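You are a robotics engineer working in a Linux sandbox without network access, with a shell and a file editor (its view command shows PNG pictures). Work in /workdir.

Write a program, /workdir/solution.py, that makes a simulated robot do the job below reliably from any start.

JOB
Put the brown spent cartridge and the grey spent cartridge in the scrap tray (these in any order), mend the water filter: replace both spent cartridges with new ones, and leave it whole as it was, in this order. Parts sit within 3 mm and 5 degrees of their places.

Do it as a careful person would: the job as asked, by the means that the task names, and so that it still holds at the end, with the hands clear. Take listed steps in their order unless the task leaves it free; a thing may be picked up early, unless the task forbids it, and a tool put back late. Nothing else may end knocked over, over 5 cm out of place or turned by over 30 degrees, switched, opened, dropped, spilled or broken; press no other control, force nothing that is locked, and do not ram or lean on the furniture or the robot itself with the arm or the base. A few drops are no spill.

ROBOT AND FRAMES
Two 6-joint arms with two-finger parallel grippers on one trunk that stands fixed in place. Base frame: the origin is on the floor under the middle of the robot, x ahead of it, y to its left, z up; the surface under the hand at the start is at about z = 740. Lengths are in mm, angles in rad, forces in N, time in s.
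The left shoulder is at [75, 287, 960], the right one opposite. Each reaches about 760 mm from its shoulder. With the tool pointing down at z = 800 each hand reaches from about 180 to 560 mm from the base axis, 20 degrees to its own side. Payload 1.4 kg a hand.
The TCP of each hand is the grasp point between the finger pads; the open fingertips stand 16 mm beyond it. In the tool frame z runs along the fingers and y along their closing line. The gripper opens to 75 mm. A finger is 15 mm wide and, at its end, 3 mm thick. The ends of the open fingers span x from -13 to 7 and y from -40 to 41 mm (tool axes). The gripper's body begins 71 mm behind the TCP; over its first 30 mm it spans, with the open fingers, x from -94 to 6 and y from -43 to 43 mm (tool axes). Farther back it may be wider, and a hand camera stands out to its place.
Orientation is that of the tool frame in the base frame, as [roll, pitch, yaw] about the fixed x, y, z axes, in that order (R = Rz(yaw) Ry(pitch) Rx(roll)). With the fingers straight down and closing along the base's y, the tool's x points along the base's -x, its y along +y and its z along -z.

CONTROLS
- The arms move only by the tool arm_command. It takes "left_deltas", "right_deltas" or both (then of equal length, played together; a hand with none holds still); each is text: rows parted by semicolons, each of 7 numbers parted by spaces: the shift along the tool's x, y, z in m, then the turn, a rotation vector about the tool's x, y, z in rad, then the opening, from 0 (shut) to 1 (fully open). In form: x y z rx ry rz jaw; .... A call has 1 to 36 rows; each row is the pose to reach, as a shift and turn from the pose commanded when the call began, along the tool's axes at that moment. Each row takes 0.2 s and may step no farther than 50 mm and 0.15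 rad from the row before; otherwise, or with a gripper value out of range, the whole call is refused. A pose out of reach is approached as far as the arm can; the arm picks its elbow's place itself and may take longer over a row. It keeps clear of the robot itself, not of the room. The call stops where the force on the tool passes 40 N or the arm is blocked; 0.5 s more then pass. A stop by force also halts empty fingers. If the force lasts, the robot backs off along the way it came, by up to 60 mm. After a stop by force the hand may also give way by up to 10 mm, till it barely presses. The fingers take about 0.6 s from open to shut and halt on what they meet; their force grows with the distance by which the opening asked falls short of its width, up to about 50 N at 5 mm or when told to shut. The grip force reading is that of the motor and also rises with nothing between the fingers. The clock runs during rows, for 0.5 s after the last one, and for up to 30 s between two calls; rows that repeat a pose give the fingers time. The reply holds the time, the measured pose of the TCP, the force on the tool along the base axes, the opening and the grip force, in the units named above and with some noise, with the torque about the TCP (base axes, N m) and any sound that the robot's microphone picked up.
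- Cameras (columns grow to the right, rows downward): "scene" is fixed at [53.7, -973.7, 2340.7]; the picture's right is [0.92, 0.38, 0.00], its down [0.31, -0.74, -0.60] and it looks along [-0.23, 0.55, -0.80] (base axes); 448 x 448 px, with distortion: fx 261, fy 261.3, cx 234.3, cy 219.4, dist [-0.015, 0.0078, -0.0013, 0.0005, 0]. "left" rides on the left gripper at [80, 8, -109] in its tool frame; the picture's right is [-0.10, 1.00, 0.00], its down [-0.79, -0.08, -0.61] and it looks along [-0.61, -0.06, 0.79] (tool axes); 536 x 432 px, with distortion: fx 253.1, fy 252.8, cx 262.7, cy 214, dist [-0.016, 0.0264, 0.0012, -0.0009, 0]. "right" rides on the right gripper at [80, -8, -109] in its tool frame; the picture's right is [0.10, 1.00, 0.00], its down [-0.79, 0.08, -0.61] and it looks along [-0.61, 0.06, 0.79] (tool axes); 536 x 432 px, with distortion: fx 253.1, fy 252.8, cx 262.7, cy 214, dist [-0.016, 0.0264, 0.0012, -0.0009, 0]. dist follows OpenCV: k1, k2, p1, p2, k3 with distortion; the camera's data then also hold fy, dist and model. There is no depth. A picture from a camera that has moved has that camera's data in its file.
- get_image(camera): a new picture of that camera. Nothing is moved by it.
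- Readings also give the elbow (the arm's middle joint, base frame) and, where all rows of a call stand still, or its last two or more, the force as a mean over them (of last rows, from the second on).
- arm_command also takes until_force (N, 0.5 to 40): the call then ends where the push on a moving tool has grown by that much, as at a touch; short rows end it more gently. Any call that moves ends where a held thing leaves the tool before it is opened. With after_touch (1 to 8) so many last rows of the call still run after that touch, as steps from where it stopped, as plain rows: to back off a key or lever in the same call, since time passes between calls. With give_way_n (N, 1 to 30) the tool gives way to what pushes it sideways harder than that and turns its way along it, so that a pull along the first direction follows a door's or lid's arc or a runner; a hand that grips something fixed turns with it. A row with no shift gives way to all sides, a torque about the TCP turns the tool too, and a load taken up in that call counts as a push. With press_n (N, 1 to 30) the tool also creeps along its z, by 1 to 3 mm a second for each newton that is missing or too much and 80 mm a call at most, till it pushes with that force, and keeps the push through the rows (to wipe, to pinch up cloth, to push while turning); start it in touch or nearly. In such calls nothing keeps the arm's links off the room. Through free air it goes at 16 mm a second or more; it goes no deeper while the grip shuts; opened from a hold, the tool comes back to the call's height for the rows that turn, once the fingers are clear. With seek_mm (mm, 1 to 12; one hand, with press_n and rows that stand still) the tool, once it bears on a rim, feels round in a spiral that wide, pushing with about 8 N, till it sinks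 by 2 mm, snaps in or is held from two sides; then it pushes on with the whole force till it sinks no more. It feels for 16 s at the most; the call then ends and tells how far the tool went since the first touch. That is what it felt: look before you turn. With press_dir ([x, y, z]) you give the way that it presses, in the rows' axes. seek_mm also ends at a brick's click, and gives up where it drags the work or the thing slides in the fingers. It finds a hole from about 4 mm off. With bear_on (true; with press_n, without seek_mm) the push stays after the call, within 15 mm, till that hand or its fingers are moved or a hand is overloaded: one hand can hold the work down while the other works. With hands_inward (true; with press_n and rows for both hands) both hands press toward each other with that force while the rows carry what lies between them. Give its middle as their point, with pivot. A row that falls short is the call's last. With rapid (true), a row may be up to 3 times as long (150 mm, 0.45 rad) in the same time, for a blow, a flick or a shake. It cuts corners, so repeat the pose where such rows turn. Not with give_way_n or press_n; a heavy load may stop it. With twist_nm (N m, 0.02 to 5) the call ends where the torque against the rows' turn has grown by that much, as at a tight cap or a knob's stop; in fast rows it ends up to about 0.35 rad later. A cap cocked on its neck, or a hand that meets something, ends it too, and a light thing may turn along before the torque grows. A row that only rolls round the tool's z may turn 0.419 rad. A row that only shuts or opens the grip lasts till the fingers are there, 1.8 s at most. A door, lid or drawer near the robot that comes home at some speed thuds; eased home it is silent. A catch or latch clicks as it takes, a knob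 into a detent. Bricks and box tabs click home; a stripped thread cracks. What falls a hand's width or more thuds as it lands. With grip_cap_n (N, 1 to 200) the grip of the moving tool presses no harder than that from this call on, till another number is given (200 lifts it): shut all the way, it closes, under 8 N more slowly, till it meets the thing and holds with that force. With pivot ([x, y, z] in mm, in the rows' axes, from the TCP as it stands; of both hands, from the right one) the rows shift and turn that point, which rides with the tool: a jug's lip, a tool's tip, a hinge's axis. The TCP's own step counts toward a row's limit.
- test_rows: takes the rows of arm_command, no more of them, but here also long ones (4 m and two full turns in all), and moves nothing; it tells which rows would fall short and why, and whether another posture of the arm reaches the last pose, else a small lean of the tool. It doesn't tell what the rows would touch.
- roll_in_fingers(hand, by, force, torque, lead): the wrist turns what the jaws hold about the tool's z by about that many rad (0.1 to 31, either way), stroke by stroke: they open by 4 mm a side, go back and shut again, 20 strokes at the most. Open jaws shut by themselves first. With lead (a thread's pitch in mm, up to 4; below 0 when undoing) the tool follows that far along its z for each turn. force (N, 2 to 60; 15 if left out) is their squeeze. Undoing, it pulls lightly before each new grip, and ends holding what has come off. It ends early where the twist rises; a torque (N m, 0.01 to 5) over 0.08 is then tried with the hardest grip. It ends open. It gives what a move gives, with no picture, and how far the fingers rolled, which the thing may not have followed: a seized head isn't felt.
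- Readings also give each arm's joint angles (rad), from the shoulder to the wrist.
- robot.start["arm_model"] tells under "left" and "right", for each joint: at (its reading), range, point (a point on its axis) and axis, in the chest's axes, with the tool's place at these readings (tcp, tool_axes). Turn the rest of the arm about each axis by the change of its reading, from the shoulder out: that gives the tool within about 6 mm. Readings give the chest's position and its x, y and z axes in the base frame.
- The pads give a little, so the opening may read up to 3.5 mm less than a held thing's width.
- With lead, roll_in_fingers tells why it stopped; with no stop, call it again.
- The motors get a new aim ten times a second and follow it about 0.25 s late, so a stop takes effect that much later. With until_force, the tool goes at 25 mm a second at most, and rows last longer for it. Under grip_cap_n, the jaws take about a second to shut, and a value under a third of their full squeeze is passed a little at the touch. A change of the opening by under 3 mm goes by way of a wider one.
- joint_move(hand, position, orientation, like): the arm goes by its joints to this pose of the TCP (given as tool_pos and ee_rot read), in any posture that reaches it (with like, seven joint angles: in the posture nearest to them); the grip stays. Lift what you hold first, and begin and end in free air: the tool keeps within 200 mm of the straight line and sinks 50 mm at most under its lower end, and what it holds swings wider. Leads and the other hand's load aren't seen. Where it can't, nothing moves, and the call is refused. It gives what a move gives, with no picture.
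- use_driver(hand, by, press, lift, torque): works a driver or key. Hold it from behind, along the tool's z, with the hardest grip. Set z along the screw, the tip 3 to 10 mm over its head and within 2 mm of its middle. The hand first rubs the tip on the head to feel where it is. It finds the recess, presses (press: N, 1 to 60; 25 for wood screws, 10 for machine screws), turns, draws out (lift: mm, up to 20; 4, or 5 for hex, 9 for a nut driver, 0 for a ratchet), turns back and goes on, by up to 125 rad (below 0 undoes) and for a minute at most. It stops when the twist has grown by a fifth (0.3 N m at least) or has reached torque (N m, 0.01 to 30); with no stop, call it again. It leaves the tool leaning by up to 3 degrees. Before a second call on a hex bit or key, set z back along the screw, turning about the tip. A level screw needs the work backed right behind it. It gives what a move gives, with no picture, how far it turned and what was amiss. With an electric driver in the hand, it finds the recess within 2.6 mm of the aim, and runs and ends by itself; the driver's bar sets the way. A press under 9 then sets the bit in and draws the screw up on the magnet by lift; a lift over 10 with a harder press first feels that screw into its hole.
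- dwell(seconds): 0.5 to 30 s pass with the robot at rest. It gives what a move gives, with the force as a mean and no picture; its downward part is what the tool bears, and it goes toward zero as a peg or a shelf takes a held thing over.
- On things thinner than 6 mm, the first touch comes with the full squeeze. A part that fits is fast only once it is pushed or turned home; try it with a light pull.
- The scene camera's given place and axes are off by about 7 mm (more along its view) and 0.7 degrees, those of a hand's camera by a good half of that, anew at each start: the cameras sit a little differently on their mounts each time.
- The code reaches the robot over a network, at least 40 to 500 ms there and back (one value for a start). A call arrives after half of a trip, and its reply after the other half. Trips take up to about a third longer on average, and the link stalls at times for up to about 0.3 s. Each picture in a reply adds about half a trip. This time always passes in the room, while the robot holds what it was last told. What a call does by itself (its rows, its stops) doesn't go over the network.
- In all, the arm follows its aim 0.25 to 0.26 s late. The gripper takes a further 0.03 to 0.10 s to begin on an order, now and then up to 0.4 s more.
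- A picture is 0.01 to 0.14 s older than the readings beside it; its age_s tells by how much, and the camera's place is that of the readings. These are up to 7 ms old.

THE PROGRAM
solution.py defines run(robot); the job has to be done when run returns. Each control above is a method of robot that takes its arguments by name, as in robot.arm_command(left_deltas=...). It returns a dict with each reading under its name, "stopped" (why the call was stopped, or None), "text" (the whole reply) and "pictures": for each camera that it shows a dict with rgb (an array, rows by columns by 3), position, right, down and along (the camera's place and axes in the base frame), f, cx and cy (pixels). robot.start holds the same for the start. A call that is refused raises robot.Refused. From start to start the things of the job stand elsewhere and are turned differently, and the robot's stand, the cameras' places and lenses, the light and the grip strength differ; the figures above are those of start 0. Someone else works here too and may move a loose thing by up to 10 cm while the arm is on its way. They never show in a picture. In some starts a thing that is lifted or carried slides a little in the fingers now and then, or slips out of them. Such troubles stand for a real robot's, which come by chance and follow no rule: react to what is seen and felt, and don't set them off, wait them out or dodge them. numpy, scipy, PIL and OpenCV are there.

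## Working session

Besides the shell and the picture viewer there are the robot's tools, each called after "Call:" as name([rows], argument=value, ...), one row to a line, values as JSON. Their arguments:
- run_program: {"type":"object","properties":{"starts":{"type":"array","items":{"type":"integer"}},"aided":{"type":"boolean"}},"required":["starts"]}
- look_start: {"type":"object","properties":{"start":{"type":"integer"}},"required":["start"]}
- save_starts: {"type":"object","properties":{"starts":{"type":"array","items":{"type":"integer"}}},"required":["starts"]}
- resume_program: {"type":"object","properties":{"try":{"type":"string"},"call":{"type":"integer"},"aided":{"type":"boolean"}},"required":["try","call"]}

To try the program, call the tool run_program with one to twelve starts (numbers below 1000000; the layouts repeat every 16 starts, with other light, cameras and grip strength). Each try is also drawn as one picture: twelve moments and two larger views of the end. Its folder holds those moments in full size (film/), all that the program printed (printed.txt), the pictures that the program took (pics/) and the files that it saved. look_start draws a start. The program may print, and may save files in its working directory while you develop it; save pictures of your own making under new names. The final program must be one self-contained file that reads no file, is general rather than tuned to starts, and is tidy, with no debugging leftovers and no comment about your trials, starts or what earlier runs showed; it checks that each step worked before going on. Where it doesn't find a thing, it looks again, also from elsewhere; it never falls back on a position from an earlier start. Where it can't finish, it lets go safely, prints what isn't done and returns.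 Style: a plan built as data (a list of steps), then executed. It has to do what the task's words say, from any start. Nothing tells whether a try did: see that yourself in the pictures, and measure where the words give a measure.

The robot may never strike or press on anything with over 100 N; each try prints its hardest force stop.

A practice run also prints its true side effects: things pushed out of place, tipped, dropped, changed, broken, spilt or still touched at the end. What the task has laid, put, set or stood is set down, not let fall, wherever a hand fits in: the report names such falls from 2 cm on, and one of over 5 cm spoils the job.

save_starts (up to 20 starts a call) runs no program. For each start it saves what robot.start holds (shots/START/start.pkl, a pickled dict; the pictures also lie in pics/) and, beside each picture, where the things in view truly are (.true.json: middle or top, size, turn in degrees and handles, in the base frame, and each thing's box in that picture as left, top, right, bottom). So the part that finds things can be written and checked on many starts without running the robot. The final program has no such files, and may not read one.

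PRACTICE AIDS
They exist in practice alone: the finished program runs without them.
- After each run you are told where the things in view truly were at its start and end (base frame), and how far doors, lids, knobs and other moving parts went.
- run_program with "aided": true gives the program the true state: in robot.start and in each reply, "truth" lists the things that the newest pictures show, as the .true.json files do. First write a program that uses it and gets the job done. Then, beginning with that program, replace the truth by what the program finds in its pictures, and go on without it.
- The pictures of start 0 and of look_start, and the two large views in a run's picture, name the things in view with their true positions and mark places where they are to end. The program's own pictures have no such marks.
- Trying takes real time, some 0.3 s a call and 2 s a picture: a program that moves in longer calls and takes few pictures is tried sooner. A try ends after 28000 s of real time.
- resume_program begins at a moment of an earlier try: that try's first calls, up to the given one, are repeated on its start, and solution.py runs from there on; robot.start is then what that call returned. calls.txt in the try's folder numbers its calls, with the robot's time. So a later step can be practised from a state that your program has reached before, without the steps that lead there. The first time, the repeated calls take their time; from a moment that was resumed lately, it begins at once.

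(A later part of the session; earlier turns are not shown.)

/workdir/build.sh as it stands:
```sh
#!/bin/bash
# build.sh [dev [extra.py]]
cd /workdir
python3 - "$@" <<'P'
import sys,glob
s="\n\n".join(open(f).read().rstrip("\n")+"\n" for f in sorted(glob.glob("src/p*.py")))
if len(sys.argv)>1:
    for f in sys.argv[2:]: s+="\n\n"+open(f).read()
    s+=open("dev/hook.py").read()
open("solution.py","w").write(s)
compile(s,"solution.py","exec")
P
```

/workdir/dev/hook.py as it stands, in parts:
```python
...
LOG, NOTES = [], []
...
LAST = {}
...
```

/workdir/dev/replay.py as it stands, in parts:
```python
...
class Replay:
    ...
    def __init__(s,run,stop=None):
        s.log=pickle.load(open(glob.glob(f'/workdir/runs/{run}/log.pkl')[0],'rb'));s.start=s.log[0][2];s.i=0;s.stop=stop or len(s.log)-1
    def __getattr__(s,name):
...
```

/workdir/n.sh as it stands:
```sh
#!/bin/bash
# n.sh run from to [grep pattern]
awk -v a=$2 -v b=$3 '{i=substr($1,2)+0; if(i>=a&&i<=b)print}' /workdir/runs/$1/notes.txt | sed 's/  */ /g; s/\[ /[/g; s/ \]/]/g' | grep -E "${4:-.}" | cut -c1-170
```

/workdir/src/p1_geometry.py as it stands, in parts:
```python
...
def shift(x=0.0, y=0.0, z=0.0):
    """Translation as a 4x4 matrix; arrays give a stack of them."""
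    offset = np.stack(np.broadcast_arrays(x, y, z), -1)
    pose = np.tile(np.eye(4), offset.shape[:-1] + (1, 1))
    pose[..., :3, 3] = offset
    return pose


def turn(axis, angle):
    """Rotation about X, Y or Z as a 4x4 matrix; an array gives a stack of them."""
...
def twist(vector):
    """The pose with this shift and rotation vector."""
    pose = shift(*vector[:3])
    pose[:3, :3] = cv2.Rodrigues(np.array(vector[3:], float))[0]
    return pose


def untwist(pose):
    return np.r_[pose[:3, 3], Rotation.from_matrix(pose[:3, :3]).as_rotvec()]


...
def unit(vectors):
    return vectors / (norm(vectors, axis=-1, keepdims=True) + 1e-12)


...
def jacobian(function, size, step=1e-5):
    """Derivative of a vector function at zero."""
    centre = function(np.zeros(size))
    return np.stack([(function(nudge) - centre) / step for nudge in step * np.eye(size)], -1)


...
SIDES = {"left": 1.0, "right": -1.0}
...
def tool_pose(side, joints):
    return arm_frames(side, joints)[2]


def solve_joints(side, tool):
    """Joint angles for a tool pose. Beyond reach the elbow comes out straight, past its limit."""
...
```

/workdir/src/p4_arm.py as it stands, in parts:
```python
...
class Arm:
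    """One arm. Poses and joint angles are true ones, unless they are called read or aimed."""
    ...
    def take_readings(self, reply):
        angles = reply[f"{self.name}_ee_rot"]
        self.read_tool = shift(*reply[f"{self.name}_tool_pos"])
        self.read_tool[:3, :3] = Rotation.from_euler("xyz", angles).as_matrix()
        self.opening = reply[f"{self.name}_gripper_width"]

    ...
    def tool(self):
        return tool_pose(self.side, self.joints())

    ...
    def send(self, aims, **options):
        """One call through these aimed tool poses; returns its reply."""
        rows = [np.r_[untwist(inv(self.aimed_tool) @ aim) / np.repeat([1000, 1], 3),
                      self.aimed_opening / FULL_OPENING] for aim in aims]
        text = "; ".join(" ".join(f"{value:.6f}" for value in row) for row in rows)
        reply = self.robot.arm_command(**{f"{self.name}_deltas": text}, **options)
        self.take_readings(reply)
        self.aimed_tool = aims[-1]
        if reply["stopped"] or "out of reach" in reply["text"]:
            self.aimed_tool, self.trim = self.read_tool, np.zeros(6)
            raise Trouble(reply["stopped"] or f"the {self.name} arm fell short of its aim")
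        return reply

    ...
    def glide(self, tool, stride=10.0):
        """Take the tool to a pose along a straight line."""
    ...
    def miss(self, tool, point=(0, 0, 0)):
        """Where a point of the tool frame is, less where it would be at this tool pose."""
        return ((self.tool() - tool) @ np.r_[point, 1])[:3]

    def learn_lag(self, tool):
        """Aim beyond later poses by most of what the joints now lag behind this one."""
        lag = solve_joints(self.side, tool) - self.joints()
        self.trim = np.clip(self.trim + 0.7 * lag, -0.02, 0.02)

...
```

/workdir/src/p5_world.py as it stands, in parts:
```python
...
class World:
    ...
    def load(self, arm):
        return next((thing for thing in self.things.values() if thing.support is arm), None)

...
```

```bash
cd /workdir; cat src/p7_skills.py src/p8_plan.py dev/hook.py dev/x_lid.py
```

```text
# ---------------------------------------------------------------- what the robot can do

PARKED = np.array([0.8, -0.3, 1.7, 1.3, 0, 0])
# Swing and wrist pitch of the left arm as it looks over the table; the right one mirrors it.
SURVEY = ((0.35, 1.44), (-0.3, 1.44), (-0.95, 1.44), (-0.7, 1.25), (0.0, 1.25))
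ERROR_DRIFT = np.repeat([0.0007, 0], [6, 8])


class Worker:
    def __init__(self, robot):
        self.world = World(robot)
        self.parked = set()
        self.just_seen = []
        for arm in self.world.arms:
            self.world.observe_fingers(View(arm, robot.start["pictures"][arm.name]))

    # Moving

    def park(self, arm):
        if arm not in self.parked:
            arm.trim = np.zeros(6)
            arm.follow(route(self.world, arm, PARKED * [arm.side, 1, 1, 1, 1, 1]), rest=0)
            self.parked.add(arm)

    def travel(self, arm, joints):
        """Take an arm to these joint angles; the other one makes room unless it is busy."""
        other = self.world.other(arm)
        if self.world.load(other) is None:
            self.park(other)
        self.parked.discard(arm)
        arm.trim = np.zeros(6)
        arm.follow(route(self.world, arm, joints))
        self.world.loosen(arm, ERROR_DRIFT)

    def settle(self, arm, tool, point=(0, 0, 0), within=1.5):
        """Glide to a pose, and correct the aim till a point of the tool frame is in place."""
        arm.glide(tool)
        for _ in range(4):
            if norm(arm.miss(tool, point) * [1, 1, 0.6]) > within:
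                arm.learn_lag(tool)
                arm.glide(tool)

    def get_ready(self):
        """Raise both hands over anything on the table and turn them out of each other's way."""
        for arm in self.world.arms:
            if arm.tool()[2, 3] < TABLE + 250:
                arm.rise(TABLE + 270 - arm.tool()[2, 3])
            self.park(arm)

    # Looking

    def survey(self):
        """Pictures of the whole table from both hands."""
        views = []
        middle = (np.abs(MAP_POINTS[..., :2] - [500, 0]) < [180, 250]).all(-1)
        for arm in self.world.arms:
            arm.set_opening(0)
            colours = []
            for swing, pitch in SURVEY:
                self.travel(arm, np.array([arm.side * swing, -0.13, 1.57, pitch, 0, 0]))
                view = arm.view()
                shown = middle & (view.from_above(view.open_mask(), TABLE) > 0.99)
                colours.append([view.from_above(channel, TABLE)[shown]
                                for channel in cv2.split(view.rgb)])
                views.append(view)
            arm.table_colour = commonest_colour(np.hstack(colours).T)
        return views

    def find_everything(self):
        world = self.world
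        views = self.survey()
        for thing in (world.lid, world.tray, world.sheet, *world.cartridges[2:]):
            if not world.find(views, thing):
                raise Trouble(f"the {thing.name} is nowhere to be seen")
        world.map_table(views)

    def look(self, arm):
        """Take a picture and learn from all that it shows. Returns the things it shows."""
        world, view = self.world, arm.view()
        inside = [thing for thing in world.cartridges if thing.support is world.jug]
        covered = [world.jug, *inside] if world.lid.support is world.jug else []
        self.just_seen = [thing for thing in world.known(without=[world.sheet, *covered])
                          if (thing.support is arm or view.clarity(thing) > 0)
                          and world.observe(view, thing, search=thing not in inside)]
        return self.just_seen

    def locate(self, thing, arms=None, distance=None):
        """Look at a thing, from more sides if need be, till its pose is certain."""
        used = []
        distance = distance or (230 if thing.shape in CARTRIDGES else 300)
        for scale in (1, 1, 1.4, 1, 1.7, 1):
            arm, joints = viewpoint(self.world, arms or self.world.arms, thing, scale * distance,
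                                    used)
            self.travel(arm, joints)
            used.append(arm.pose()[:3, 3])
            if thing in self.look(arm) and thing.oriented:
                return
        raise Trouble(f"the {thing.name} is not where it was")

    # Handling

    def pick(self, arm, thing, grip):
        """Grip a thing and lift it clear."""
        world, lift, planned = self.world, headroom(thing, thing.support), thing.pose()
        arm.set_opening(grip.opening)
        self.travel(arm, solve_joints(arm.side, shift(z=min(lift, 50)) @ planned @ grip.tool))
        for height in (24, 0):
            seen = thing in self.look(arm)
            if not (seen or height == 0) or not near(thing.pose(), planned, 15, 0.25):
                raise Trouble(f"the {thing.name} is not where it was")
            self.settle(arm, shift(z=height) @ thing.pose() @ grip.tool)
        arm.set_opening(0)
        if abs(arm.opening - grip.width) > 10:
            self.let_go(arm, grip.opening)
            raise Trouble(f"the fingers missed the {thing.name}")
        world.loosen(thing.base, NUDGED)
        world.hand_to(thing, arm, HANDLED)
        arm.rise(lift)
        self.check_hold(arm, thing)

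    def check_hold(self, arm, thing):
        """See how the thing now sits in the fingers. Returns all that the picture shows."""
        self.world.loosen(thing, HANDLED / 2)
        if thing not in self.look(arm) or arm.opening < 5:
            raise Trouble(f"the {thing.name} is not in the hand as it should be")
        return self.just_seen

    def let_go(self, arm, opening):
        arm.set_opening(min(opening, FULL_OPENING))
        arm.rise(45)

    def place(self, arm, thing, landmark, local):
        """Set the held thing down at a pose in the landmark's frame and let go."""
        world, lift = self.world, headroom(thing, landmark)

        def target():
            return local if landmark is None else landmark.pose() @ local

        def aim(height):
            return shift(z=height) @ target() @ inv(thing.pose()) @ arm.tool()

        planned = target()
        self.travel(arm, solve_joints(arm.side, aim(lift)))
        seen = self.check_hold(arm, thing)
        if landmark is not None and landmark not in seen:
            self.locate(landmark, [world.other(arm)], 420)
        if not near(target(), planned, 12, 0.1):
            return
        foot = (inv(arm.tool()) @ thing.pose())[:3, 3]
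        if landmark is not world.jug:
            self.settle(arm, aim(12), foot, within=2.5)
            arm.glide(aim(-4), stride=5)
            world.put(thing, None, target(), LOOSE / [8, 8, 1, 1, 1, 3])
        elif thing is world.lid:
            self.settle(arm, aim(14), foot, within=1)
            self.look(world.other(arm))
            for h in (8, 4, 0, -4, -10, -16, -24, -32):
                arm.glide(aim(h), stride=4)
                world.other(arm).view()
                note(describe(thing))
            arm.glide(aim(-1))
            world.hand_to(thing, world.jug, HANDLED)
        else:
            self.settle(arm, aim(80), foot, within=2.5)
            self.check_hold(arm, thing)
            self.settle(arm, aim(63), foot, within=1.2)
            for h in (28, -8):
                arm.glide(aim(h), stride=5)
            arm.glide(aim(-1))
            world.hand_to(thing, world.jug, HANDLED)
        self.let_go(arm, arm.opening + 30)
        self.look(arm)

    def bring(self, thing, spots, done):
        """Move a thing to one of spots(world, thing), till done(world, thing) is seen to hold."""
        world = self.world
        for _ in range(8):
            try:
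                if not isinstance(thing.support, Arm):
                    if not (thing in self.just_seen and thing.oriented):
                        self.locate(thing)
                    if done(world, thing):
                        return
                    arm, grip = choose_hold(world, thing, spots(world, thing))
                    self.pick(arm, thing, grip)
                arm, goal = thing.support, spots(world, thing)
                local = choose_place(world, arm, thing, goal)
                if local is None:
                    goal = stopovers(world, thing, goal)
                    local = choose_place(world, arm, thing, goal)
                self.place(arm, thing, goal.landmark, local)
            except Trouble as trouble:
                print(trouble)
                if "stopped" in str(trouble) or "hand as" in str(trouble):
                    for a in world.arms: a.view()
                    raise
        raise Trouble("gave up")
# ---------------------------------------------------------------- the job

@dataclass
class Step:
    text: str
    thing: str
    spots: callable     # (world, thing) -> the Goal
    done: callable      # (world, thing) -> whether the thing is as the step wants it


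def on_table(world, thing):
    return thing.support is None


def in_tray(world, thing):
    x, y, z = (inv(world.tray.pose()) @ thing.pose() @ [0, 0, 40, 1])[:3]
    return abs(x) < 50 and abs(y) < 70 and z < 55


def seating(text, name, seat):
    """The step that puts a part at its own place in the jug."""
    def spots(world, thing):
        return Goal(world.jug, seat[None], np.zeros(1))

    def done(world, thing):
        seen = shift(z=thing.shape.centre)
        return thing.support is world.jug and near(thing.local @ seen, seat @ seen, 2.5, 0.07)

    return Step(text, name, spots, done)


def build_plan():
    return [
        Step("take the lid off", "lid", table_spots, on_table),
        Step("scrap the front spent cartridge", "front spent cartridge", tray_spots, in_tray),
        Step("scrap the rear spent cartridge", "rear spent cartridge", tray_spots, in_tray),
        seating("seat a new cartridge in the front socket", "first new cartridge", SOCKETS[0]),
        seating("seat a new cartridge in the rear socket", "second new cartridge", SOCKETS[1]),
        seating("click the lid on", "lid", LID_SEAT),
    ]


def run(robot):
    worker = Worker(robot)
    worker.get_ready()
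    worker.find_everything()
    for step in build_plan():
        worker.bring(worker.world.things[step.thing], step.spots, step.done)
    for arm in worker.world.arms:
        worker.park(arm)


# ======== development hook
import pickle, time, traceback, sys
np.set_printoptions(precision=1, suppress=True, linewidth=200)
LOG, NOTES = [], []
def note(*a):
    NOTES.append(f"[{len(LOG)-1}] " + " ".join(str(x) for x in a))
    if globals().get("ECHO"): print(NOTES[-1])
class Proxy:
    def __init__(s, robot):
        s.r, s.start, s.Refused = robot, robot.start, robot.Refused
        LOG.append(("start", {}, robot.start))
    def __getattr__(s, name):
        def call(**k):
            r = getattr(s.r, name)(**k); LOG.append((name, k, r))
            if r.get("heard") or r.get("stopped"): note("  HEARD", r.get("heard"), "STOPPED", r.get("stopped"))
            return r
        return call
TRUE_NAME = {JUG: ("filter jug", (24.5, 0, 71)), LID: ("jug lid", (0, 0, 18.5)), TRAY: ("scrap tray", (0, 0, 15)), SHEET: ("leaflet", (0, 93, 133)),
             NEW_CARTRIDGE: ("new cartridge", (0, -3, 43)), SPENT_CARTRIDGE: ("spent cartridge", (0, -3, 43))}
TRUTH = {}
def describe(thing):
    for n, k, r in LOG[-40:]:
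        ts = [t for t in r.get("truth", []) if "centre" in t]
        if n in ("get_image", "start"):
            for name in {t["name"] for t in ts}:
                new = [t for t in ts if t["name"] == name]
                TRUTH[name] = new + [t for t in TRUTH.get(name, []) if all(norm(np.subtract(t["centre"], u["centre"])) > 45 for u in new)][:2]
    name, c = TRUE_NAME[thing.shape]; P = thing.pose(); p = (P @ [*c, 1])[:3]; yaw = np.degrees(heading(P))
    s = f"{thing.name[:11]} {p} {yaw:.1f} lean {np.degrees(lean(P)):.1f}"
    ts = [t for k, v in TRUTH.items() if name in k for t in v]
    if ts:
        t = min(ts, key=lambda t: norm(p - t["centre"])); m = 180 if thing.shape is TRAY else 360
        s += f" | err {p - t['centre']} {(yaw - t['yaw'] + m / 2) % m - m / 2:.1f} tilt {t['tilt']}"
    return s
def wrap(owner, name, before=None, after=None):
    f = owner[name] if isinstance(owner, dict) else getattr(owner, name)
    def g(*a, **k):
        if before: before(*a, **k)
        r = f(*a, **k)
        if after: after(r, *a, **k)
        return r
    if isinstance(owner, dict): owner[name] = g
    else: setattr(owner, name, g)
LAST = {}
wrap(World, "correct", before=lambda s, fit, e, sl, sp: LAST.update(fit=fit, d2=(lambda d, w: d @ w @ d)(*fit.weigh(e, sp))))
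wrap(World, "observe", after=lambda r, s, v, t, **k: note("    see", v.arm.name[0], (f"{len(LAST['fit'].matched)}/{len(LAST['fit'].visible)} d{norm(LAST['fit'].pose[:3,3]):.0f} x{LAST['d2']:.0f} o{int(t.oriented)}" if r else "NO"), describe(t)))
wrap(World, "relocate", after=lambda r, s, t, *a: note("  RELOCATED", describe(t)))
wrap(World, "find", after=lambda r, s, v, t: note("find", t.name, r))
wrap(World, "observe_fingers", after=lambda r, s, v: note("  fingers", v.arm.name, v.arm.errors[8:11]))
def _glided(r, arm, tool, *a, **k):
    note("    glide", arm.name[0], tool[:3, 3], "miss", arm.miss(tool), np.degrees(untwist(arm.tool() @ inv(tool))[3:]), "F", np.array(LOG[-1][2][arm.name + "_contact_force"]), "w", arm.opening)
wrap(Arm, "glide", after=_glided)
wrap(Worker, "pick", before=lambda s, arm, t, g: note("PICK", arm.name, t.name, f"w{g.width:.0f} tilt {np.degrees(np.pi - lean(g.tool)):.0f} head {np.degrees(heading(g.tool)):.0f} t={LOG[-2][2].get('t')}"))
wrap(Worker, "place", before=lambda s, arm, t, g, *a: note("PLACE", arm.name, t.name, g and g.name))
wrap(Worker, "locate", before=lambda s, t, *a, **k: note("LOCATE", t.name))
wrap(Worker, "__init__", after=lambda r, s, robot: LAST.update(worker=s))
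wrap(globals(), "best_hold", after=lambda r, w, t, g: note("  best_hold", round(r[0], 1), r[1] and r[1].name, len(g.local)))
wrap(Trouble, "__init__", before=lambda s, *a: note("TROUBLE", *a))
_run = run
def run(robot):
    t0 = time.process_time()
    try: _run(Proxy(robot))
    except Exception: note(traceback.format_exc()); print(NOTES[-1].strip().split("\n")[-1])
    finally:
        note("cpu", round(time.process_time() - t0))
        if not globals().get("REPLAY"):
            pickle.dump(LOG, open("log.pkl", "wb")); open("notes.txt", "w").write("\n".join(NOTES) + "\n")
def bare(robot, name):
    robot.start = dict(robot.dwell(seconds=0.5)); robot.start["pictures"] = robot.get_image(camera=name)["pictures"]
    arm = Arm(robot, name, np.arange(14)); arm.errors[:] = 0
    return arm
def tell(robot, arm, tag, r=None):
    t = robot.get_image(camera=arm.name)["truth"]
    print(tag, arm.read_tool[:3, 3], r and (r.get("heard"), r[arm.name + "_contact_force"]), [(x["centre"], x["yaw"], x["tilt"]) for x in t if "centre" in x and ("lid" in x["name"] or "jug" in x["name"])])
def run(robot):
    arm = bare(robot, "left"); T = shift(z=-14) @ arm.tool()
    L = shift(*T[:3, 3]) @ turn(Z, np.radians(-49)) @ shift(9, 0, -30)
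    def go(x, y, z, tip, tag):
        arm.glide(L @ shift(x, y, z) @ turn(Y, 0.025 * tip) @ turn(X, -0.05 * tip) @ inv(L) @ T, 2); tell(robot, arm, tag, LOG[-1][2])
    go(-5, -5, 18, 1, "over"); go(-5, -5, 0, 1, "in"); go(0, 0, 0, 1, "slide");go(7, 7, 0, 1, "slide"); go(7, 7, -6, 0, "flat"); go(0, 0, -15, 0, "press"); go(0, 0, -30, 0, "press"); go(0, 0, -45, 0, "press"); go(0,0,0,0,"back")
```

```bash
cd /workdir; cat > dev/x_lid.py <<'E'
def bare(robot, name):
    robot.start = dict(robot.dwell(seconds=0.5)); robot.start["pictures"] = robot.get_image(camera=name)["pictures"]
    arm = Arm(robot, name, np.arange(14)); arm.errors[:] = 0
    return arm
def tell(robot, arm, tag, r=None):
    t = robot.get_image(camera=arm.name)["truth"]
    lid = [x for x in t if "centre" in x and "lid" in x["name"]][0]; jug = [x for x in t if "centre" in x and x["name"]=="filter jug"]
    if jug: LAST["jug"] = jug[0]
    jug = LAST["jug"]
    J = shift(*jug["centre"]) @ turn(Z, np.radians(jug["yaw"])) @ shift(-24.5, 0, 0)
    print(tag, arm.read_tool[:3, 3], r and (r.get("heard"), r[arm.name + "_contact_force"]), "lid rel", (inv(J) @ [*lid["centre"], 1])[:2], lid["centre"][2], lid["yaw"] - jug["yaw"], lid["tilt"], "jug", jug["centre"][:2], jug["yaw"])
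def run(robot):
    arm = bare(robot, "left"); T = shift(z=-14) @ arm.tool()
    tell(robot, arm, "start")
    arm.glide(T, 3); tell(robot, arm, "down", LOG[-1][2])
    for n in (10, 20, 30):
        d = list(inv(arm.aimed_tool)[:3, :3] @ [0, 0, -1.0])
        try: r = arm.send([arm.aimed_tool] * 15, press_n=n, press_dir=d)
        except Trouble as e: print(e)
        r = LOG[-1][2]
        print(r["text"][:300] if n == 10 else "")
        tell(robot, arm, f"press {n}", r)
E
./build.sh dev dev/x_lid.py
```

```text
(no output)
```

Call:
resume_program(try="013_start21", call=199, aided=true)

```text
start 21: the program ran to its end; ended at 366 s after 11 calls; force stops 0; side effects: wf lid is still touched; picture: runs/017_start21/film.png
truly, at the start (base frame, mm): spent cartridge middle [414.0, -17.0, 828.0], turned -49.0 degrees; scrap tray top [378.0, 223.0, 744.0], turned -45.0 degrees; spent cartridge middle [473.0, -84.0, 828.0], turned -49.0 degrees; filter jug middle [453.0, -57.0, 811.0], turned -49.0 degrees; new cartridge middle [512.0, 116.0, 783.0], turned 103.0 degrees; new cartridge middle [673.0, -160.0, 783.0], turned -29.0 degrees; jug lid middle [437.0, -39.0, 894.0], turned -49.0 degrees; scrap tray middle [378.0, 223.0, 755.0], turned -45.0 degrees; leaflet middle [657.0, 284.0, 873.0], turned -52.0 degrees
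truly, at the end (base frame, mm): spent cartridge middle [405.0, 258.0, 787.0], turned -104.0 degrees; scrap tray top [378.0, 223.0, 744.0], turned -45.0 degrees; spent cartridge middle [346.0, 191.0, 787.0], turned -29.0 degrees; filter jug middle [454.0, -58.0, 811.0], turned -49.0 degrees; new cartridge middle [415.0, -17.0, 828.0], turned -48.0 degrees; new cartridge middle [474.0, -84.0, 828.0], turned -48.0 degrees; jug lid middle [437.0, -39.0, 894.0], turned -49.0 degrees; scrap tray middle [378.0, 223.0, 755.0], turned -45.0 degrees; leaflet middle [657.0, 284.0, 873.0], turned -52.0 degrees
start [439.6 -38.1 920.2] None lid rel [ 0.4 -0.3] 908.0 0.0 1 jug [453.0, -57.0] -49.0
down [439.5 -38.1 911.1] (None, [0.5, -0.4, -0.2]) lid rel [ 0.4 -0.3] 899.0 0.0 1 jug [453.0, -57.0] -49.0
t: 358.6
left_tool_pos: [439.4, -38.7, 904.3]
left_ee_rot: [3.108, 0.497, 2.272]
left_contact_force: [2.2, -1.7, 9.1]
left_mean force: [3.01, -2.02, 7.94]
left_wrist_torque: [0.28, 0.54, -0.01]
left_gripper_width: 17.2
left_grasp_force: 54.0
left_joint angles: [0.728, 0.661, 0.0, 1.276, 0.707, 1.538
press 10 [439.4 -38.7 904.3] ('snap', [2.2, -1.7, 9.1]) lid rel [-0.3  0.4] 894.0 0.0 0 jug [453.0, -58.0] -49.0

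press 20 [439.1 -39.4 902.7] (None, [-2.3, 3.0, 17.0]) lid rel [-0.3  0.4] 894.0 0.0 0 jug [453.0, -58.0] -49.0

press 30 [439.4 -39.5 896.6] (None, [-12.4, 11.2, 25.5]) lid rel [-1.  -0.4] 894.0 0.0 0 jug [454.0, -58.0] -49.0
```

```bash
cd /workdir; python3 -c "
import pickle
L=pickle.load(open('runs/017_start21/log.pkl','rb'))
for n,k,r in L:
    if 'press_n' in k: print(k['press_n'], r['text']); print({a:b for a,b in r.items() if a not in ('text','pictures','truth') and not a.startswith(('left','right','chest'))}); break
"; ./n.sh 013_start21 190 300 'glide|see . .* lid|PLACE|PICK|HEARD' | cut -c1-170 | head -80
```

```text
10 t: 358.6
left_tool_pos: [439.4, -38.7, 904.3]
left_ee_rot: [3.108, 0.497, 2.272]
left_contact_force: [2.2, -1.7, 9.1]
left_mean force: [3.01, -2.02, 7.94]
left_wrist_torque: [0.28, 0.54, -0.01]
left_gripper_width: 17.2
left_grasp_force: 54.0
left_joint angles: [0.728, 0.661, 0.0, 1.276, 0.707, 1.538, -0.124]
left_elbow: [195.2, 180.7, 1167.9]
right_tool_pos: [280.3, -180.2, 994.2]
right_ee_rot: [-3.056, 1.043, -2.353]
right_contact_force: [0.9, -0.7, 0.9]
right_mean force: [0.74, -0.44, 0.88]
right_wrist_torque: [-0.03, -0.03, -0.03]
right_gripper_width: 61.4
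right_grasp_force: 0.0
right_joint angles: [0.339, -0.869, 0.0, 2.585, 0.408, 1.269, -0.232]
right_elbow: [-111.4, -360.6, 1130.7]
left joints allow a turn about the tool's z of: [1.92, -2.269]
chest position: [-0.1, 0.1, 960.2]
chest axes: [[1.0, 0.0, 0.0002], [0.0, 1.0, -0.0001], [-0.0002, 0.0001, 1.0]]
heard: snap
{'stopped': None, 't': 358.6, 'heard': 'snap'}
[190] see l 218/233 d150 x0 o1 lid [325.7 444. 804.9] 44.8 lean 1.2 | err [11.7 -5. -0.1] -1.2 tilt 1
[190] PLACE left lid jug
[192] see l 203/205 d150 x0 o1 lid [440. -45.8 923.] -49.7 lean 1.5 | err [2. -7.8 1.] -1.7 tilt 1
[194] see r NO lid [440. -45.8 923.] -49.7 lean 1.5 | err [2. -7.8 1.] -1.7 tilt 1
[195] glide l [437.6 -47.5 919.5] miss [0.2 1.6 -3.2] [0.5 1. 0.1] F [1.9 -1.8 -0.5] w 17.1
[196] glide l [437.6 -47.5 919.5] miss [-0.1 1.4 -4.3] [0.6 0.5 0.2] F [3.2 -1.6 0.1] w 17.1
[197] glide l [437.6 -47.5 919.5] miss [-1.2 1. -3.1] [0.2 0. -0.1] F [3.1 -3. -0.3] w 17.1
[198] glide l [437.6 -47.5 919.5] miss [-1.2 1.2 -2.7] [0.3 0. -0.1] F [-0.3 -0.9 -2.3] w 17.1
[199] glide l [437.6 -47.5 919.5] miss [0.2 -0.5 2.3] [-0.2 -0.2 -0.1] F [-1.7 0.7 -1.5] w 17.1
[200] see r NO lid [438.9 -48.1 909.7] -50.0 lean 0.4 | err [1.9 -9.1 1.7] -1.0 tilt 1
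[201] glide l [437.6 -47.4 913.5] miss [0.1 -0.5 5.5] [-0.2 -0.3 -0.1] F [0.8 -1.1 -0.7] w 17.1
[203] glide l [437.6 -47.4 909.5] miss [-0.9 0. 5.1] [-0.1 -0.1 -0.2] F [3.3 -2.2 1.2] w 17.1
[205] glide l [437.6 -47.4 905.5] miss [-1. -0.3 9.] [-0.1 -0.1 -0.2] F [3.3 -2.9 2.4] w 17.1
[207] glide l [437.6 -47.4 901.5] miss [-0.6 0.1 12.6] [-0.4 -0.1 -0.2] F [3.5 -2.5 3.6] w 17.1
[209] glide l [437.6 -47.4 895.5] miss [-0.9 -0.1 16.9] [-0.9 -0.5 -0.] F [1.6 -0.9 4.4] w 17.1
[211] glide l [437.6 -47.4 889.5] miss [-0.4 -1.1 21.5] [-1.2 -0.9 -0.] F [6.4 -4.4 7.6] w 17.1
[213] glide l [437.6 -47.4 881.5] miss [-0.3 -1.2 28.4] [-1.4 -1.1 -0.] F [2.9 -1.3 8.7] w 17.1
[215] glide l [437.6 -47.4 873.5] miss [0.4 -1.6 33.3] [-1.9 -1.4 0.] F [-1.4 2.3 9.] w 17.1
[217] glide l [437.6 -47.4 904.5] miss [0. -0.8 7.7] [-0.8 -0.4 0.1] F [-1.4 1.8 -1.4] w 17.1
[219] glide l [438.9 -49.9 959.1] miss [0.3 -0. -5.] [0. 0. 0.] F [-1.1 1. -1.] w 47.5
[220] see l 162/164 d174 x1 o1 lid [437.8 -46.5 898.5] -50.1 lean 2.2 | err [0.8 -7.5 0.5] -1.1 tilt 2
[220] PICK left lid w18 tilt 30 head 180 t=370.5
[224] see l 164/168 d171 x2 o1 lid [438. -45.7 898.6] -50.0 lean 2.2 | err [1. -6.7 0.6] -1.0 tilt 2
[225] glide l [438.5 -45.9 937.3] miss [-1.3 -1.1 4.4] [-0.1 -0.3 -0.1] F [-0.2 0.5 0.8] w 47.5
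[226] glide l [438.5 -45.9 937.3] miss [-1.2 0.1 0.5] [0.1 -0.1 0.] F [1. -0.3 0.5] w 47.5
[227] see l 176/176 d167 x1 o1 lid [438. -45.3 898.6] -50.0 lean 2.2 | err [1. -6.3 0.6] -1.0 tilt 2
[228] glide l [438.5 -45.5 913.3] miss [-0.7 0.8 0.9] [0.1 -0.2 0.1] F [-3. 1.4 -0.2] w 47.5
[230] glide l [438.2 -45.3 944.1] miss [-2. 2.1 -2.5] [0.6 0.8 0.] F [-1.5 1.4 -2.] w 17.5
[231] see l 203/209 d153 x0 o1 lid [437.7 -43.9 926.5] -49.8 lean 3.4 | err [2.7 -7.9 1.5] -1.8 tilt 3
[231] PLACE left lid jug
[233] see l 202/208 d153 x0 o1 lid [436. -42.7 915.4] -49.8 lean 2.4 | err [2. -8.7 1.4] -1.8 tilt 2
[235] see r NO lid [436.1 -42.6 915.4] -49.8 lean 2.4 | err [2.1 -8.6 1.4] -1.8 tilt 2
[236] glide l [436.4 -45. 921.9] miss [-2.4 2.3 -3.4] [0.6 0.7 0.1] F [2.8 -2.2 -0.4] w 17.5
[237] glide l [436.4 -45. 921.9] miss [-2.4 1.8 -3.6] [0.6 0.7 0.1] F [-0.1 0.2 -0.4] w 17.5
[238] glide l [436.4 -45. 921.9] miss [-1.5 1. -2.4] [0.4 0.4 -0.2] F [-1.2 0. -2.1] w 17.5
[239] glide l [436.4 -45. 921.9] miss [0.1 -0.6 -0.1] [0.1 -0. -0.1] F [-0.5 0. -1.9] w 17.5
[240] see r NO lid [438.9 -47.3 907.3] -49.9 lean 0.5 | err [1.9 -9.3 1.3] -0.9 tilt 1
[241] glide l [436.4 -44.9 915.9] miss [1.4 -1.6 4.3] [-0.2 -0.3 -0.1] F [0.9 -1.5 -0.5] w 17.5
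[243] glide l [436.4 -44.9 911.9] miss [2.2 -1.6 4.7] [-0.3 -0.4 -0.1] F [0.4 -0.7 -1.4] w 17.5
[245] glide l [436.4 -44.9 907.9] miss [2.5 -2. 8.3] [-0.5 -0.5 -0.1] F [1.5 -1.5 2.] w 17.5
[247] glide l [436.4 -44.9 903.9] miss [2.2 -2. 12.3] [-0.7 -0.9 0.] F [2. -2.7 3.5] w 17.5
[249] glide l [436.4 -44.9 897.9] miss [2.5 -1.3 17.7] [-0.7 -1.4 0.1] F [2.2 -2.4 6.] w 17.5
[251] glide l [436.4 -44.9 891.9] miss [2.6 -1.2 23.4] [-1. -1.8 0.2] F [0.2 -1.3 7.1] w 17.5
[253] glide l [436.4 -44.9 883.9] miss [2.7 -1.6 30.9] [-1.3 -2.3 0.2] F [-1.8 1. 8.3] w 17.5
[255] glide l [436.4 -44.9 875.9] miss [5.9 -3.9 38.4] [-1.8 -3.1 0.3] F [-1.2 0.6 12.7] w 17.5
[257] glide l [436.4 -44.9 906.9] miss [3.3 -2. 10.7] [-1.1 -1.5 0.] F [-4.4 3. -0.8] w 17.5
[259] glide l [439.2 -47.2 962.8] miss [-1. 0.8 -5.2] [0.3 0.4 -0.1] F [-0.4 1.2 -0.6] w 47.4
[260] see l 165/168 d179 x1 o1 lid [439.9 -48.2 900.7] -50.0 lean 2.8 | err [1.9 -8.2 0.7] -1.0 tilt 4
[260] PICK left lid w18 tilt 30 head 180 t=415.7
[263] see l 177/180 d170 x1 o1 lid [439.4 -48.1 900.8] -50.1 lean 2.8 | err [1.4 -8.1 0.8] -1.1 tilt 4
[264] glide l [438.7 -48. 939.5] miss [-0.5 1.1 -0.8] [0.1 0.2 0.3] F [1.1 -1.1 0.3] w 47.4
[265] see l 185/190 d165 x0 o1 lid [439.2 -47.9 900.9] -50.1 lean 2.8 | err [1.2 -7.9 0.9] -1.1 tilt 4
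[266] glide l [438.5 -47.9 915.6] miss [-0.3 0.1 3.8] [-0.1 -0.2 0.1] F [1.4 0. 0.8] w 47.4
[267] glide l [438.5 -47.9 915.6] miss [-1.3 0.5 0.3] [-0.1 -0.1 0.1] F [-0.2 0.3 1.1] w 47.4
[269] glide l [436.9 -47. 944.7] miss [-3.4 2.2 -11.2] [1. 1.1 -0.1] F [0.2 -0.7 -2.] w 17.5
[270] see l 194/205 d153 x0 o1 lid [437. -46.2 919.6] -50.2 lean 1.8 | err [2. -8.2 1.6] -1.2 tilt 3
[270] PLACE left lid jug
[272] see l 195/210 d153 x0 o1 lid [434.1 -45.9 919.8] -50.1 lean 1.0 | err [3.1 -6.9 1.8] -1.1 tilt 1
[274] see r NO lid [434.1 -45.9 919.8] -50.1 lean 1.0 | err [3.1 -6.9 1.8] -1.1 tilt 1
[275] glide l [435.4 -44.5 920.6] miss [-3.8 1.9 -1.1] [0.6 0.4 -0.1] F [0.7 -0.6 0.3] w 17.5
[276] glide l [435.4 -44.5 920.6] miss [-0.8 0.6 -2.6] [0.3 0.3 -0.1] F [1.8 -1.4 -0.4] w 17.5
[277] glide l [435.4 -44.5 920.6] miss [0.1 0.1 -1.7] [0.3 0.3 -0.1] F [-2.6 1.6 -2.] w 17.5
[278] glide l [435.4 -44.5 920.6] miss [0.5 -0.5 -2.1] [0.1 0. -0.1] F [2. -0.8 -0.1] w 17.5
[279] glide l [435.4 -44.5 920.6] miss [0.4 0.7 -2.] [-0. 0.2 0.2] F [1.3 -1.6 -0.7] w 17.5
[280] see r NO lid [438.8 -46.3 905.3] -49.5 lean 0.7 | err [3.8 -8.3 2.3] -1.5 tilt 1
[281] glide l [435.4 -44.5 914.6] miss [-0.2 1. 0.8] [0.2 0.1 0.2] F [2.5 -2.2 0.4] w 17.5
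[283] glide l [435.4 -44.5 910.6] miss [-0.5 0.6 4.7] [-0.2 0.1 0.1] F [3.7 -2.1 3.1] w 17.5
[285] glide l [435.4 -44.5 906.6] miss [-0.2 0.7 8.1] [-0.3 0.1 0.2] F [4.2 -2.9 4.2] w 17.5
[287] glide l [435.4 -44.5 902.6] miss [-0.1 1. 12.1] [-0.8 -0.4 0.1] F [2.2 -1.6 4.4] w 17.5
[289] glide l [435.4 -44.5 896.6] miss [-0.6 0.8 18.1] [-1.1 -0.6 0.1] F [1.9 -2.3 5.7] w 17.5
[291] glide l [435.4 -44.5 890.6] miss [-0.4 0.3 22.8] [-1.3 -0.8 0.1] F [-0.1 0. 6.8] w 17.5
[293] glide l [435.4 -44.5 882.6] miss [-0. -1.4 28.7] [-1.6 -1.1 -0.] F [0.1 2.2 9.9] w 17.5
[295] glide l [435.4 -44.5 874.6] miss [1.9 -2.1 33.4] [-2.2 -1.7 -0.1] F [-2.5 3.7 9.4] w 17.5
[297] glide l [435.4 -44.5 905.6] miss [0.8 -0.4 7.1] [-1. -0.6 -0.] F [-2.5 2.2 -0.7] w 17.5
[299] glide l [436.6 -44.5 957.7] miss [-1.6 1.3 -4.8] [0.3 0.3 -0.1] F [0.3 0.1 -1.4] w 47.4
[300] see l 161/166 d177 x1 o1 lid [438. -46. 899.2] -50.0 lean 2.2 | err [1. -8. 1.2] -1.0 tilt 2
[300] PICK left lid w18 tilt 30 head 180 t=460.7
```

```bash
cd /workdir; python3 - <<'E'
s=open('dev/x_lid.py').read()
s=s[:s.index('def run(robot)')]
open('dev/x_base.py','w').write(s+'''
def settle0(arm, tool, within=0.5, n=6):
    arm.trim = np.zeros(6); arm.glide(tool)
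    for _ in range(n):
        if norm(arm.miss(tool) * [1, 1, 0.1]) > within:
            arm.learn_lag(tool); arm.glide(tool)
def press(arm, aims, n, d=(0, 0, -1.0), **k):
    try: arm.send(aims, press_n=n, press_dir=list(inv(arm.aimed_tool)[:3, :3] @ unit(np.array(d))), **k)
    except Trouble as e: print(e)
    return LOG[-1][2]
''')
open('dev/x_lid.py','w').write('''
def run(robot):
    arm = bare(robot, "left"); T = shift(z=-14) @ arm.tool()
    J = turn(Z, np.radians(-49))
    tell(robot, arm, "start")
    for dx, dy, dyaw in ((2, 0, 0),):
        G = shift(*T[:3, 3]) @ J @ shift(dx, dy) @ turn(Z, np.radians(dyaw)) @ inv(J) @ shift(*-T[:3, 3]) @ T
        settle0(arm, shift(z=12) @ G); tell(robot, arm, f"over {dx} {dy} {dyaw}", LOG[-1][2])
        r = press(arm, [arm.aimed_tool] * 15, 3); tell(robot, arm, "press", r)
        r = robot.dwell(seconds=1); arm.take_readings(r); tell(robot, arm, "dwell", r)
        for i in range(3):
            r = arm.send([shift(z=10) @ arm.aimed_tool] * 3); tell(robot, arm, "up10", r)
''')
E
./build.sh dev dev/x_base.py dev/x_lid.py
```

```text
(no output)
```

Call:
resume_program(try="013_start21", call=199, aided=true)

```text
start 21: the program ran to its end; ended at 365 s after 16 calls; force stops 0; side effects: wf lid is still touched; picture: runs/018_start21/film.png
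truly, at the start (base frame, mm): spent cartridge middle [414.0, -17.0, 828.0], turned -49.0 degrees; scrap tray top [378.0, 223.0, 744.0], turned -45.0 degrees; spent cartridge middle [473.0, -84.0, 828.0], turned -49.0 degrees; filter jug middle [453.0, -57.0, 811.0], turned -49.0 degrees; new cartridge middle [512.0, 116.0, 783.0], turned 103.0 degrees; new cartridge middle [673.0, -160.0, 783.0], turned -29.0 degrees; jug lid middle [437.0, -39.0, 894.0], turned -49.0 degrees; scrap tray middle [378.0, 223.0, 755.0], turned -45.0 degrees; leaflet middle [657.0, 284.0, 873.0], turned -52.0 degrees
truly, at the end (base frame, mm): spent cartridge middle [405.0, 258.0, 787.0], turned -104.0 degrees; scrap tray top [378.0, 223.0, 744.0], turned -45.0 degrees; spent cartridge middle [346.0, 191.0, 787.0], turned -29.0 degrees; filter jug middle [453.0, -57.0, 811.0], turned -49.0 degrees; new cartridge middle [414.0, -17.0, 828.0], turned -48.0 degrees; new cartridge middle [474.0, -84.0, 828.0], turned -48.0 degrees; jug lid middle [437.0, -40.0, 911.0], turned -49.0 degrees; scrap tray middle [378.0, 223.0, 755.0], turned -45.0 degrees; leaflet middle [657.0, 284.0, 873.0], turned -52.0 degrees
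start [439.6 -38.1 920.2] None lid rel [ 0.4 -0.3] 908.0 0.0 1 jug [453.0, -57.0] -49.0
over 2 0 0 [440.9 -39.4 921.6] (None, [0.3, -0.2, -0.8]) lid rel [ 1.8 -0.2] 910.0 0.0 1 jug [453.0, -57.0] -49.0
press [443.9 -44.4 909. ] (None, [3.1, -3.3, 2.6]) lid rel [ 8.2 -0.4] 898.0 0.0 2 jug [453.0, -57.0] -49.0
dwell [444.2 -44.1 908.9] (None, [3.0, -2.5, 4.1]) lid rel [ 8.2 -0.4] 898.0 0.0 2 jug [453.0, -57.0] -49.0
up10 [443.  -43.  910.2] (None, [-1.6, 2.3, -1.6]) lid rel [ 6.8 -0.5] 898.0 0.0 2 jug [453.0, -57.0] -49.0
up10 [439.6 -39.5 914.4] (None, [-1.6, 2.6, -1.9]) lid rel [ 1.2 -0.9] 902.0 0.0 0 jug [453.0, -57.0] -49.0
up10 [439.4 -38.9 923. ] (None, [-1.7, 1.5, -1.5]) lid rel [ 1.2 -0.9] 911.0 0.0 0 jug [453.0, -57.0] -49.0
```

```bash
cd /workdir; cat > dev/stiff.py <<'E'
import sys,pickle,numpy as np
sys.path.insert(0,'/workdir')
exec(open('/workdir/src/p1_geometry.py').read())
np.set_printoptions(precision=3,suppress=True,linewidth=200)
for run in sys.argv[1:]:
  L=pickle.load(open(f'/workdir/runs/{run}/log.pkl','rb'))
  for name,side in SIDES.items():
    def rd(r):
        T=shift(*r[name+'_tool_pos']); T[:3,:3]=Rotation.from_euler('xyz',r[name+'_ee_rot']).as_matrix(); return T
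    cmd=rd(L[0][2]); D=[];TQ=[]
    for n,k,r in L:
        if n=='arm_command' and name+'_deltas' in k:
            v=np.array(k[name+'_deltas'].split(';')[-1].split(),float)[:6]*np.repeat([1000,1],3)
            cmd=cmd@twist(v)
            q=solve_joints(side,rd(r)); qc=solve_joints(side,cmd); T=tool_pose(side,q)
            J=jacobian(lambda d:np.r_[(tool_pose(side,q+d)-T)[:3,3]/1000,untwist(tool_pose(side,q+d)@inv(T))[3:]],6)
            D.append(qc-q); TQ.append(-J.T@np.r_[r[name+'_contact_force'],r[name+'_wrist_torque']])
    D=np.array(D);TQ=np.array(TQ)
    print(run,name,len(D))
    for j in range(6):
        a=np.polyfit(D[:,j],TQ[:,j],1); print('  ',j,a,'res',round(np.std(TQ[:,j]-np.polyval(a,D[:,j])),3),'lag pct',np.percentile(D[:,j],[2,10,25,50,75,90,98]))
E
python3 dev/stiff.py 013_start21 $(ls runs | grep -E '012_start(16|17)')
```

```text
013_start21 left 153
   0 [ 9.823 -0.008] res 0.253 lag pct [-0.006 -0.004 -0.002  0.001  0.002  0.005  0.007]
   1 [71.376  0.049] res 0.765 lag pct [-0.017 -0.011 -0.005  0.001  0.01   0.015  0.042]
   2 [47.333  0.141] res 0.885 lag pct [-0.02  -0.012 -0.006  0.001  0.007  0.016  0.026]
   3 [-11.329  -0.078] res 0.493 lag pct [-0.05  -0.032 -0.016 -0.008 -0.002  0.004  0.014]
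   4 [ 0.573 -0.001] res 0.106 lag pct [-0.011 -0.006 -0.002 -0.     0.002  0.005  0.006]
   5 [ 1.552 -0.003] res 0.047 lag pct [-0.008 -0.005 -0.002 -0.     0.001  0.003  0.008]
013_start21 right 64
   0 [15.019 -0.026] res 0.258 lag pct [-0.011 -0.007 -0.001  0.002  0.004  0.006  0.013]
   1 [22.689 -0.104] res 0.539 lag pct [-0.019 -0.015 -0.009 -0.001  0.005  0.009  0.016]
   2 [37.246 -0.124] res 0.623 lag pct [-0.026 -0.013 -0.006 -0.     0.006  0.012  0.019]
   3 [ 1.646 -0.023] res 0.487 lag pct [-0.034 -0.027 -0.018 -0.01  -0.002  0.003  0.012]
   4 [-4.162 -0.014] res 0.11 lag pct [-0.007 -0.005 -0.004  0.     0.004  0.006  0.01 ]
   5 [ 4.444 -0.011] res 0.048 lag pct [-0.01  -0.007 -0.002 -0.     0.002  0.004  0.008]
```

```bash
cd /workdir; cat > dev/stiff.py <<'E'
import sys,pickle,numpy as np
sys.path.insert(0,'/workdir')
exec(open('/workdir/src/p1_geometry.py').read())
np.set_printoptions(precision=2,suppress=True,linewidth=200)
run,name,a,b=sys.argv[1:5]; side=SIDES[name]
L=pickle.load(open(f'/workdir/runs/{run}/log.pkl','rb'))
def rd(r):
    T=shift(*r[name+'_tool_pos']); T[:3,:3]=Rotation.from_euler('xyz',r[name+'_ee_rot']).as_matrix(); return T
cmd=rd(L[0][2]); D=[];TQ=[]
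for i,(n,k,r) in enumerate(L):
    if n=='arm_command' and name+'_deltas' in k:
        v=np.array(k[name+'_deltas'].split(';')[-1].split(),float)[:6]*np.repeat([1000,1],3)
        cmd=cmd@twist(v)
        q=solve_joints(side,rd(r)); qc=solve_joints(side,cmd); T=tool_pose(side,q)
        J=jacobian(lambda d:np.r_[(tool_pose(side,q+d)-T)[:3,3]/1000,untwist(tool_pose(side,q+d)@inv(T))[3:]],6)
        if int(a)<=i<=int(b): print(i,np.round((qc-q)*1000).astype(int),-J.T@np.r_[r[name+'_contact_force'],r[name+'_wrist_torque']],r[name+'_contact_force'],r[name+'_wrist_torque'])
print(q)
E
python3 dev/stiff.py 013_start21 left 189 219;  python3 dev/stiff.py 013_start21 left 241 257
```

```text
189 [  1 -14   0 -10   1  -1] [ 0.07 -0.81 -1.04 -0.38  0.08  0.01] [-0.9, -0.8, -2.5] [0.03, -0.03, 0.0]
191 [ -4 -23  41 -37   2   0] [ 0.21 -0.48 -0.34 -0.11  0.08  0.04] [-0.3, -0.3, -0.9] [0.02, 0.04, 0.01]
195 [ -4 -17  20 -23   6   0] [ 0.02 -0.15  0.46  0.55  0.02  0.01] [1.9, -1.8, -0.5] [0.01, 0.03, 0.02]
196 [ -4 -22  18 -22   1   0] [-0.5   0.18  0.87  0.79 -0.16 -0.03] [3.2, -1.6, 0.1] [0.01, 0.03, 0.03]
197 [ -3 -15   0  -9   1  -3] [ 0.07  0.04  0.98  0.98 -0.   -0.01] [3.1, -3.0, -0.3] [0.03, -0.01, 0.02]
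198 [ -3 -13 -10  -4  -1  -5] [ 0.4  -1.1  -0.64 -0.07  0.17  0.1 ] [-0.3, -0.9, -2.3] [-0.04, 0.03, 0.04]
199 [ -3 -11  -2  -9   1  -6] [ 0.32 -0.8  -0.91 -0.51  0.06  0.  ] [-1.7, 0.7, -1.5] [0.04, -0.04, -0.01]
201 [ -2  -8   4 -16  -1  -5] [ 0.13 -0.33  0.06  0.22  0.    0.  ] [0.8, -1.1, -0.7] [0.06, 0.0, 0.02]
203 [ -2  -6   0 -18   2  -7] [-0.29  0.61  1.23  0.85 -0.08 -0.03] [3.3, -2.2, 1.2] [0.09, 0.13, 0.01]
205 [ -2  -5  14 -32   2  -6] [ 0.02  1.12  1.63  0.94  0.06 -0.03] [3.3, -2.9, 2.4] [0.13, 0.23, -0.04]
207 [ -4   0  20 -41   5  -6] [-0.19  1.59  1.88  0.89  0.   -0.05] [3.5, -2.5, 3.6] [0.2, 0.32, -0.05]
209 [ -3  14  11 -34   5  -2] [-0.21  1.76  1.42  0.27  0.03  0.05] [1.6, -0.9, 4.4] [0.23, 0.43, 0.01]
211 [ -2  22  13 -36   4  -2] [-0.5   3.46  3.85  1.73 -0.    0.01] [6.4, -4.4, 7.6] [0.29, 0.6, 0.0]
213 [ -3  32  23 -50   5  -1] [-0.46  3.93  3.17  0.9  -0.02 -0.01] [2.9, -1.3, 8.7] [0.21, 0.45, -0.03]
215 [ -4  42  22 -50   8   0] [-0.42  4.68  2.7   0.54 -0.05  0.02] [-1.4, 2.3, 9.0] [-0.35, -0.25, 0.02]
217 [-3  1 -5 -8  4  0] [-0.21 -0.77 -1.01 -0.61 -0.05  0.01] [-1.4, 1.8, -1.4] [-0.03, 0.0, 0.0]
218 [ -1  -1   5 -10  -1   0] [-0.46 -0.58 -0.89 -0.61 -0.13 -0.06] [-1.0, 2.2, -0.9] [0.01, 0.03, -0.04]
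219 [  0  -1 -19  18   0   0] [ 0.02 -0.48 -0.63 -0.4   0.04 -0.  ] [-1.1, 1.0, -1.0] [-0.04, 0.01, -0.03]
[-0.73  0.66  1.17  0.85 -0.03  0.12]
241 [  2  -7   9 -24  -2   0] [ 0.26 -0.19  0.24  0.33  0.09  0.03] [0.9, -1.5, -0.5] [0.0, 0.02, 0.01]
243 [  0  -7  10 -23   0  -2] [ 0.12 -0.63 -0.25  0.08  0.04  0.02] [0.4, -0.7, -1.4] [-0.01, -0.01, 0.01]
245 [  0  -5  20 -32   1  -1] [0.09 1.08 1.2  0.65 0.09 0.  ] [1.5, -1.5, 2.0] [-0.05, 0.04, -0.02]
247 [  1   7  15 -30  -2   0] [ 0.3   1.51  1.65  0.68 -0.02 -0.  ] [2.0, -2.7, 3.5] [0.33, 0.18, 0.05]
249 [  1  17  18 -37  -7   0] [ 0.09  2.76  2.51  0.92 -0.14 -0.02] [2.2, -2.4, 6.0] [0.34, 0.12, 0.08]
251 [  2  29  18 -41  -9   1] [ 0.32  3.16  2.27  0.46 -0.1   0.02] [0.2, -1.3, 7.1] [0.39, 0.13, 0.11]
253 [  4  44  21 -48 -14   1] [ 0.09  3.56  1.86 -0.15 -0.25  0.  ] [-1.8, 1.0, 8.3] [0.46, 0.12, 0.14]
255 [  3  50  35 -51 -15   1] [ 0.16  5.82  3.59  0.47 -0.17 -0.1 ] [-1.2, 0.6, 12.7] [0.41, 0.13, 0.02]
257 [ 1 14 -8 -2 -4 -1] [ 0.29 -0.57 -1.57 -1.23  0.05  0.08] [-4.4, 3.0, -0.8] [0.0, -0.07, 0.05]
[-0.73  0.66  1.17  0.85 -0.03  0.12]
```

```bash
cd /workdir; cat > dev/x_lid.py <<'E'
def run(robot):
    arm = bare(robot, "left"); T = shift(z=-14) @ arm.tool()
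    L = shift(*T[:3, 3]) @ turn(Z, np.radians(-49)) @ shift(0, 0, -22)
    tell(robot, arm, "start")
    for dx, dy, dyaw in ((0, 0, 1.0), (-1, 1, -1.0)):
        E = shift(dx, dy) @ turn(Z, np.radians(dyaw))
        def at(x, y, z, tip): return L @ E @ shift(x, y, z) @ turn(Y, 0.04 * tip) @ turn(X, -0.07 * tip) @ inv(L) @ T
        def go(x, y, z, tip, tag):
            arm.glide(at(x, y, z, tip), 2); tell(robot, arm, tag, LOG[-1][2])
        settle0(arm, at(-4, -4, 22, 1), 1); tell(robot, arm, "over", LOG[-1][2])
        go(-4, -4, 0, 1, "in"); go(6, 6, 0, 1, "slide"); go(14, 14, 0, 1, "slide"); go(14, 14, -8, 0, "flat"); go(8, 8, -14, -0.3, "more"); go(0, 0, -10, 0, "centre"); go(0, 0, 25, 0, "up")
E
./build.sh dev dev/x_base.py dev/x_lid.py
```

```text
(no output)
```

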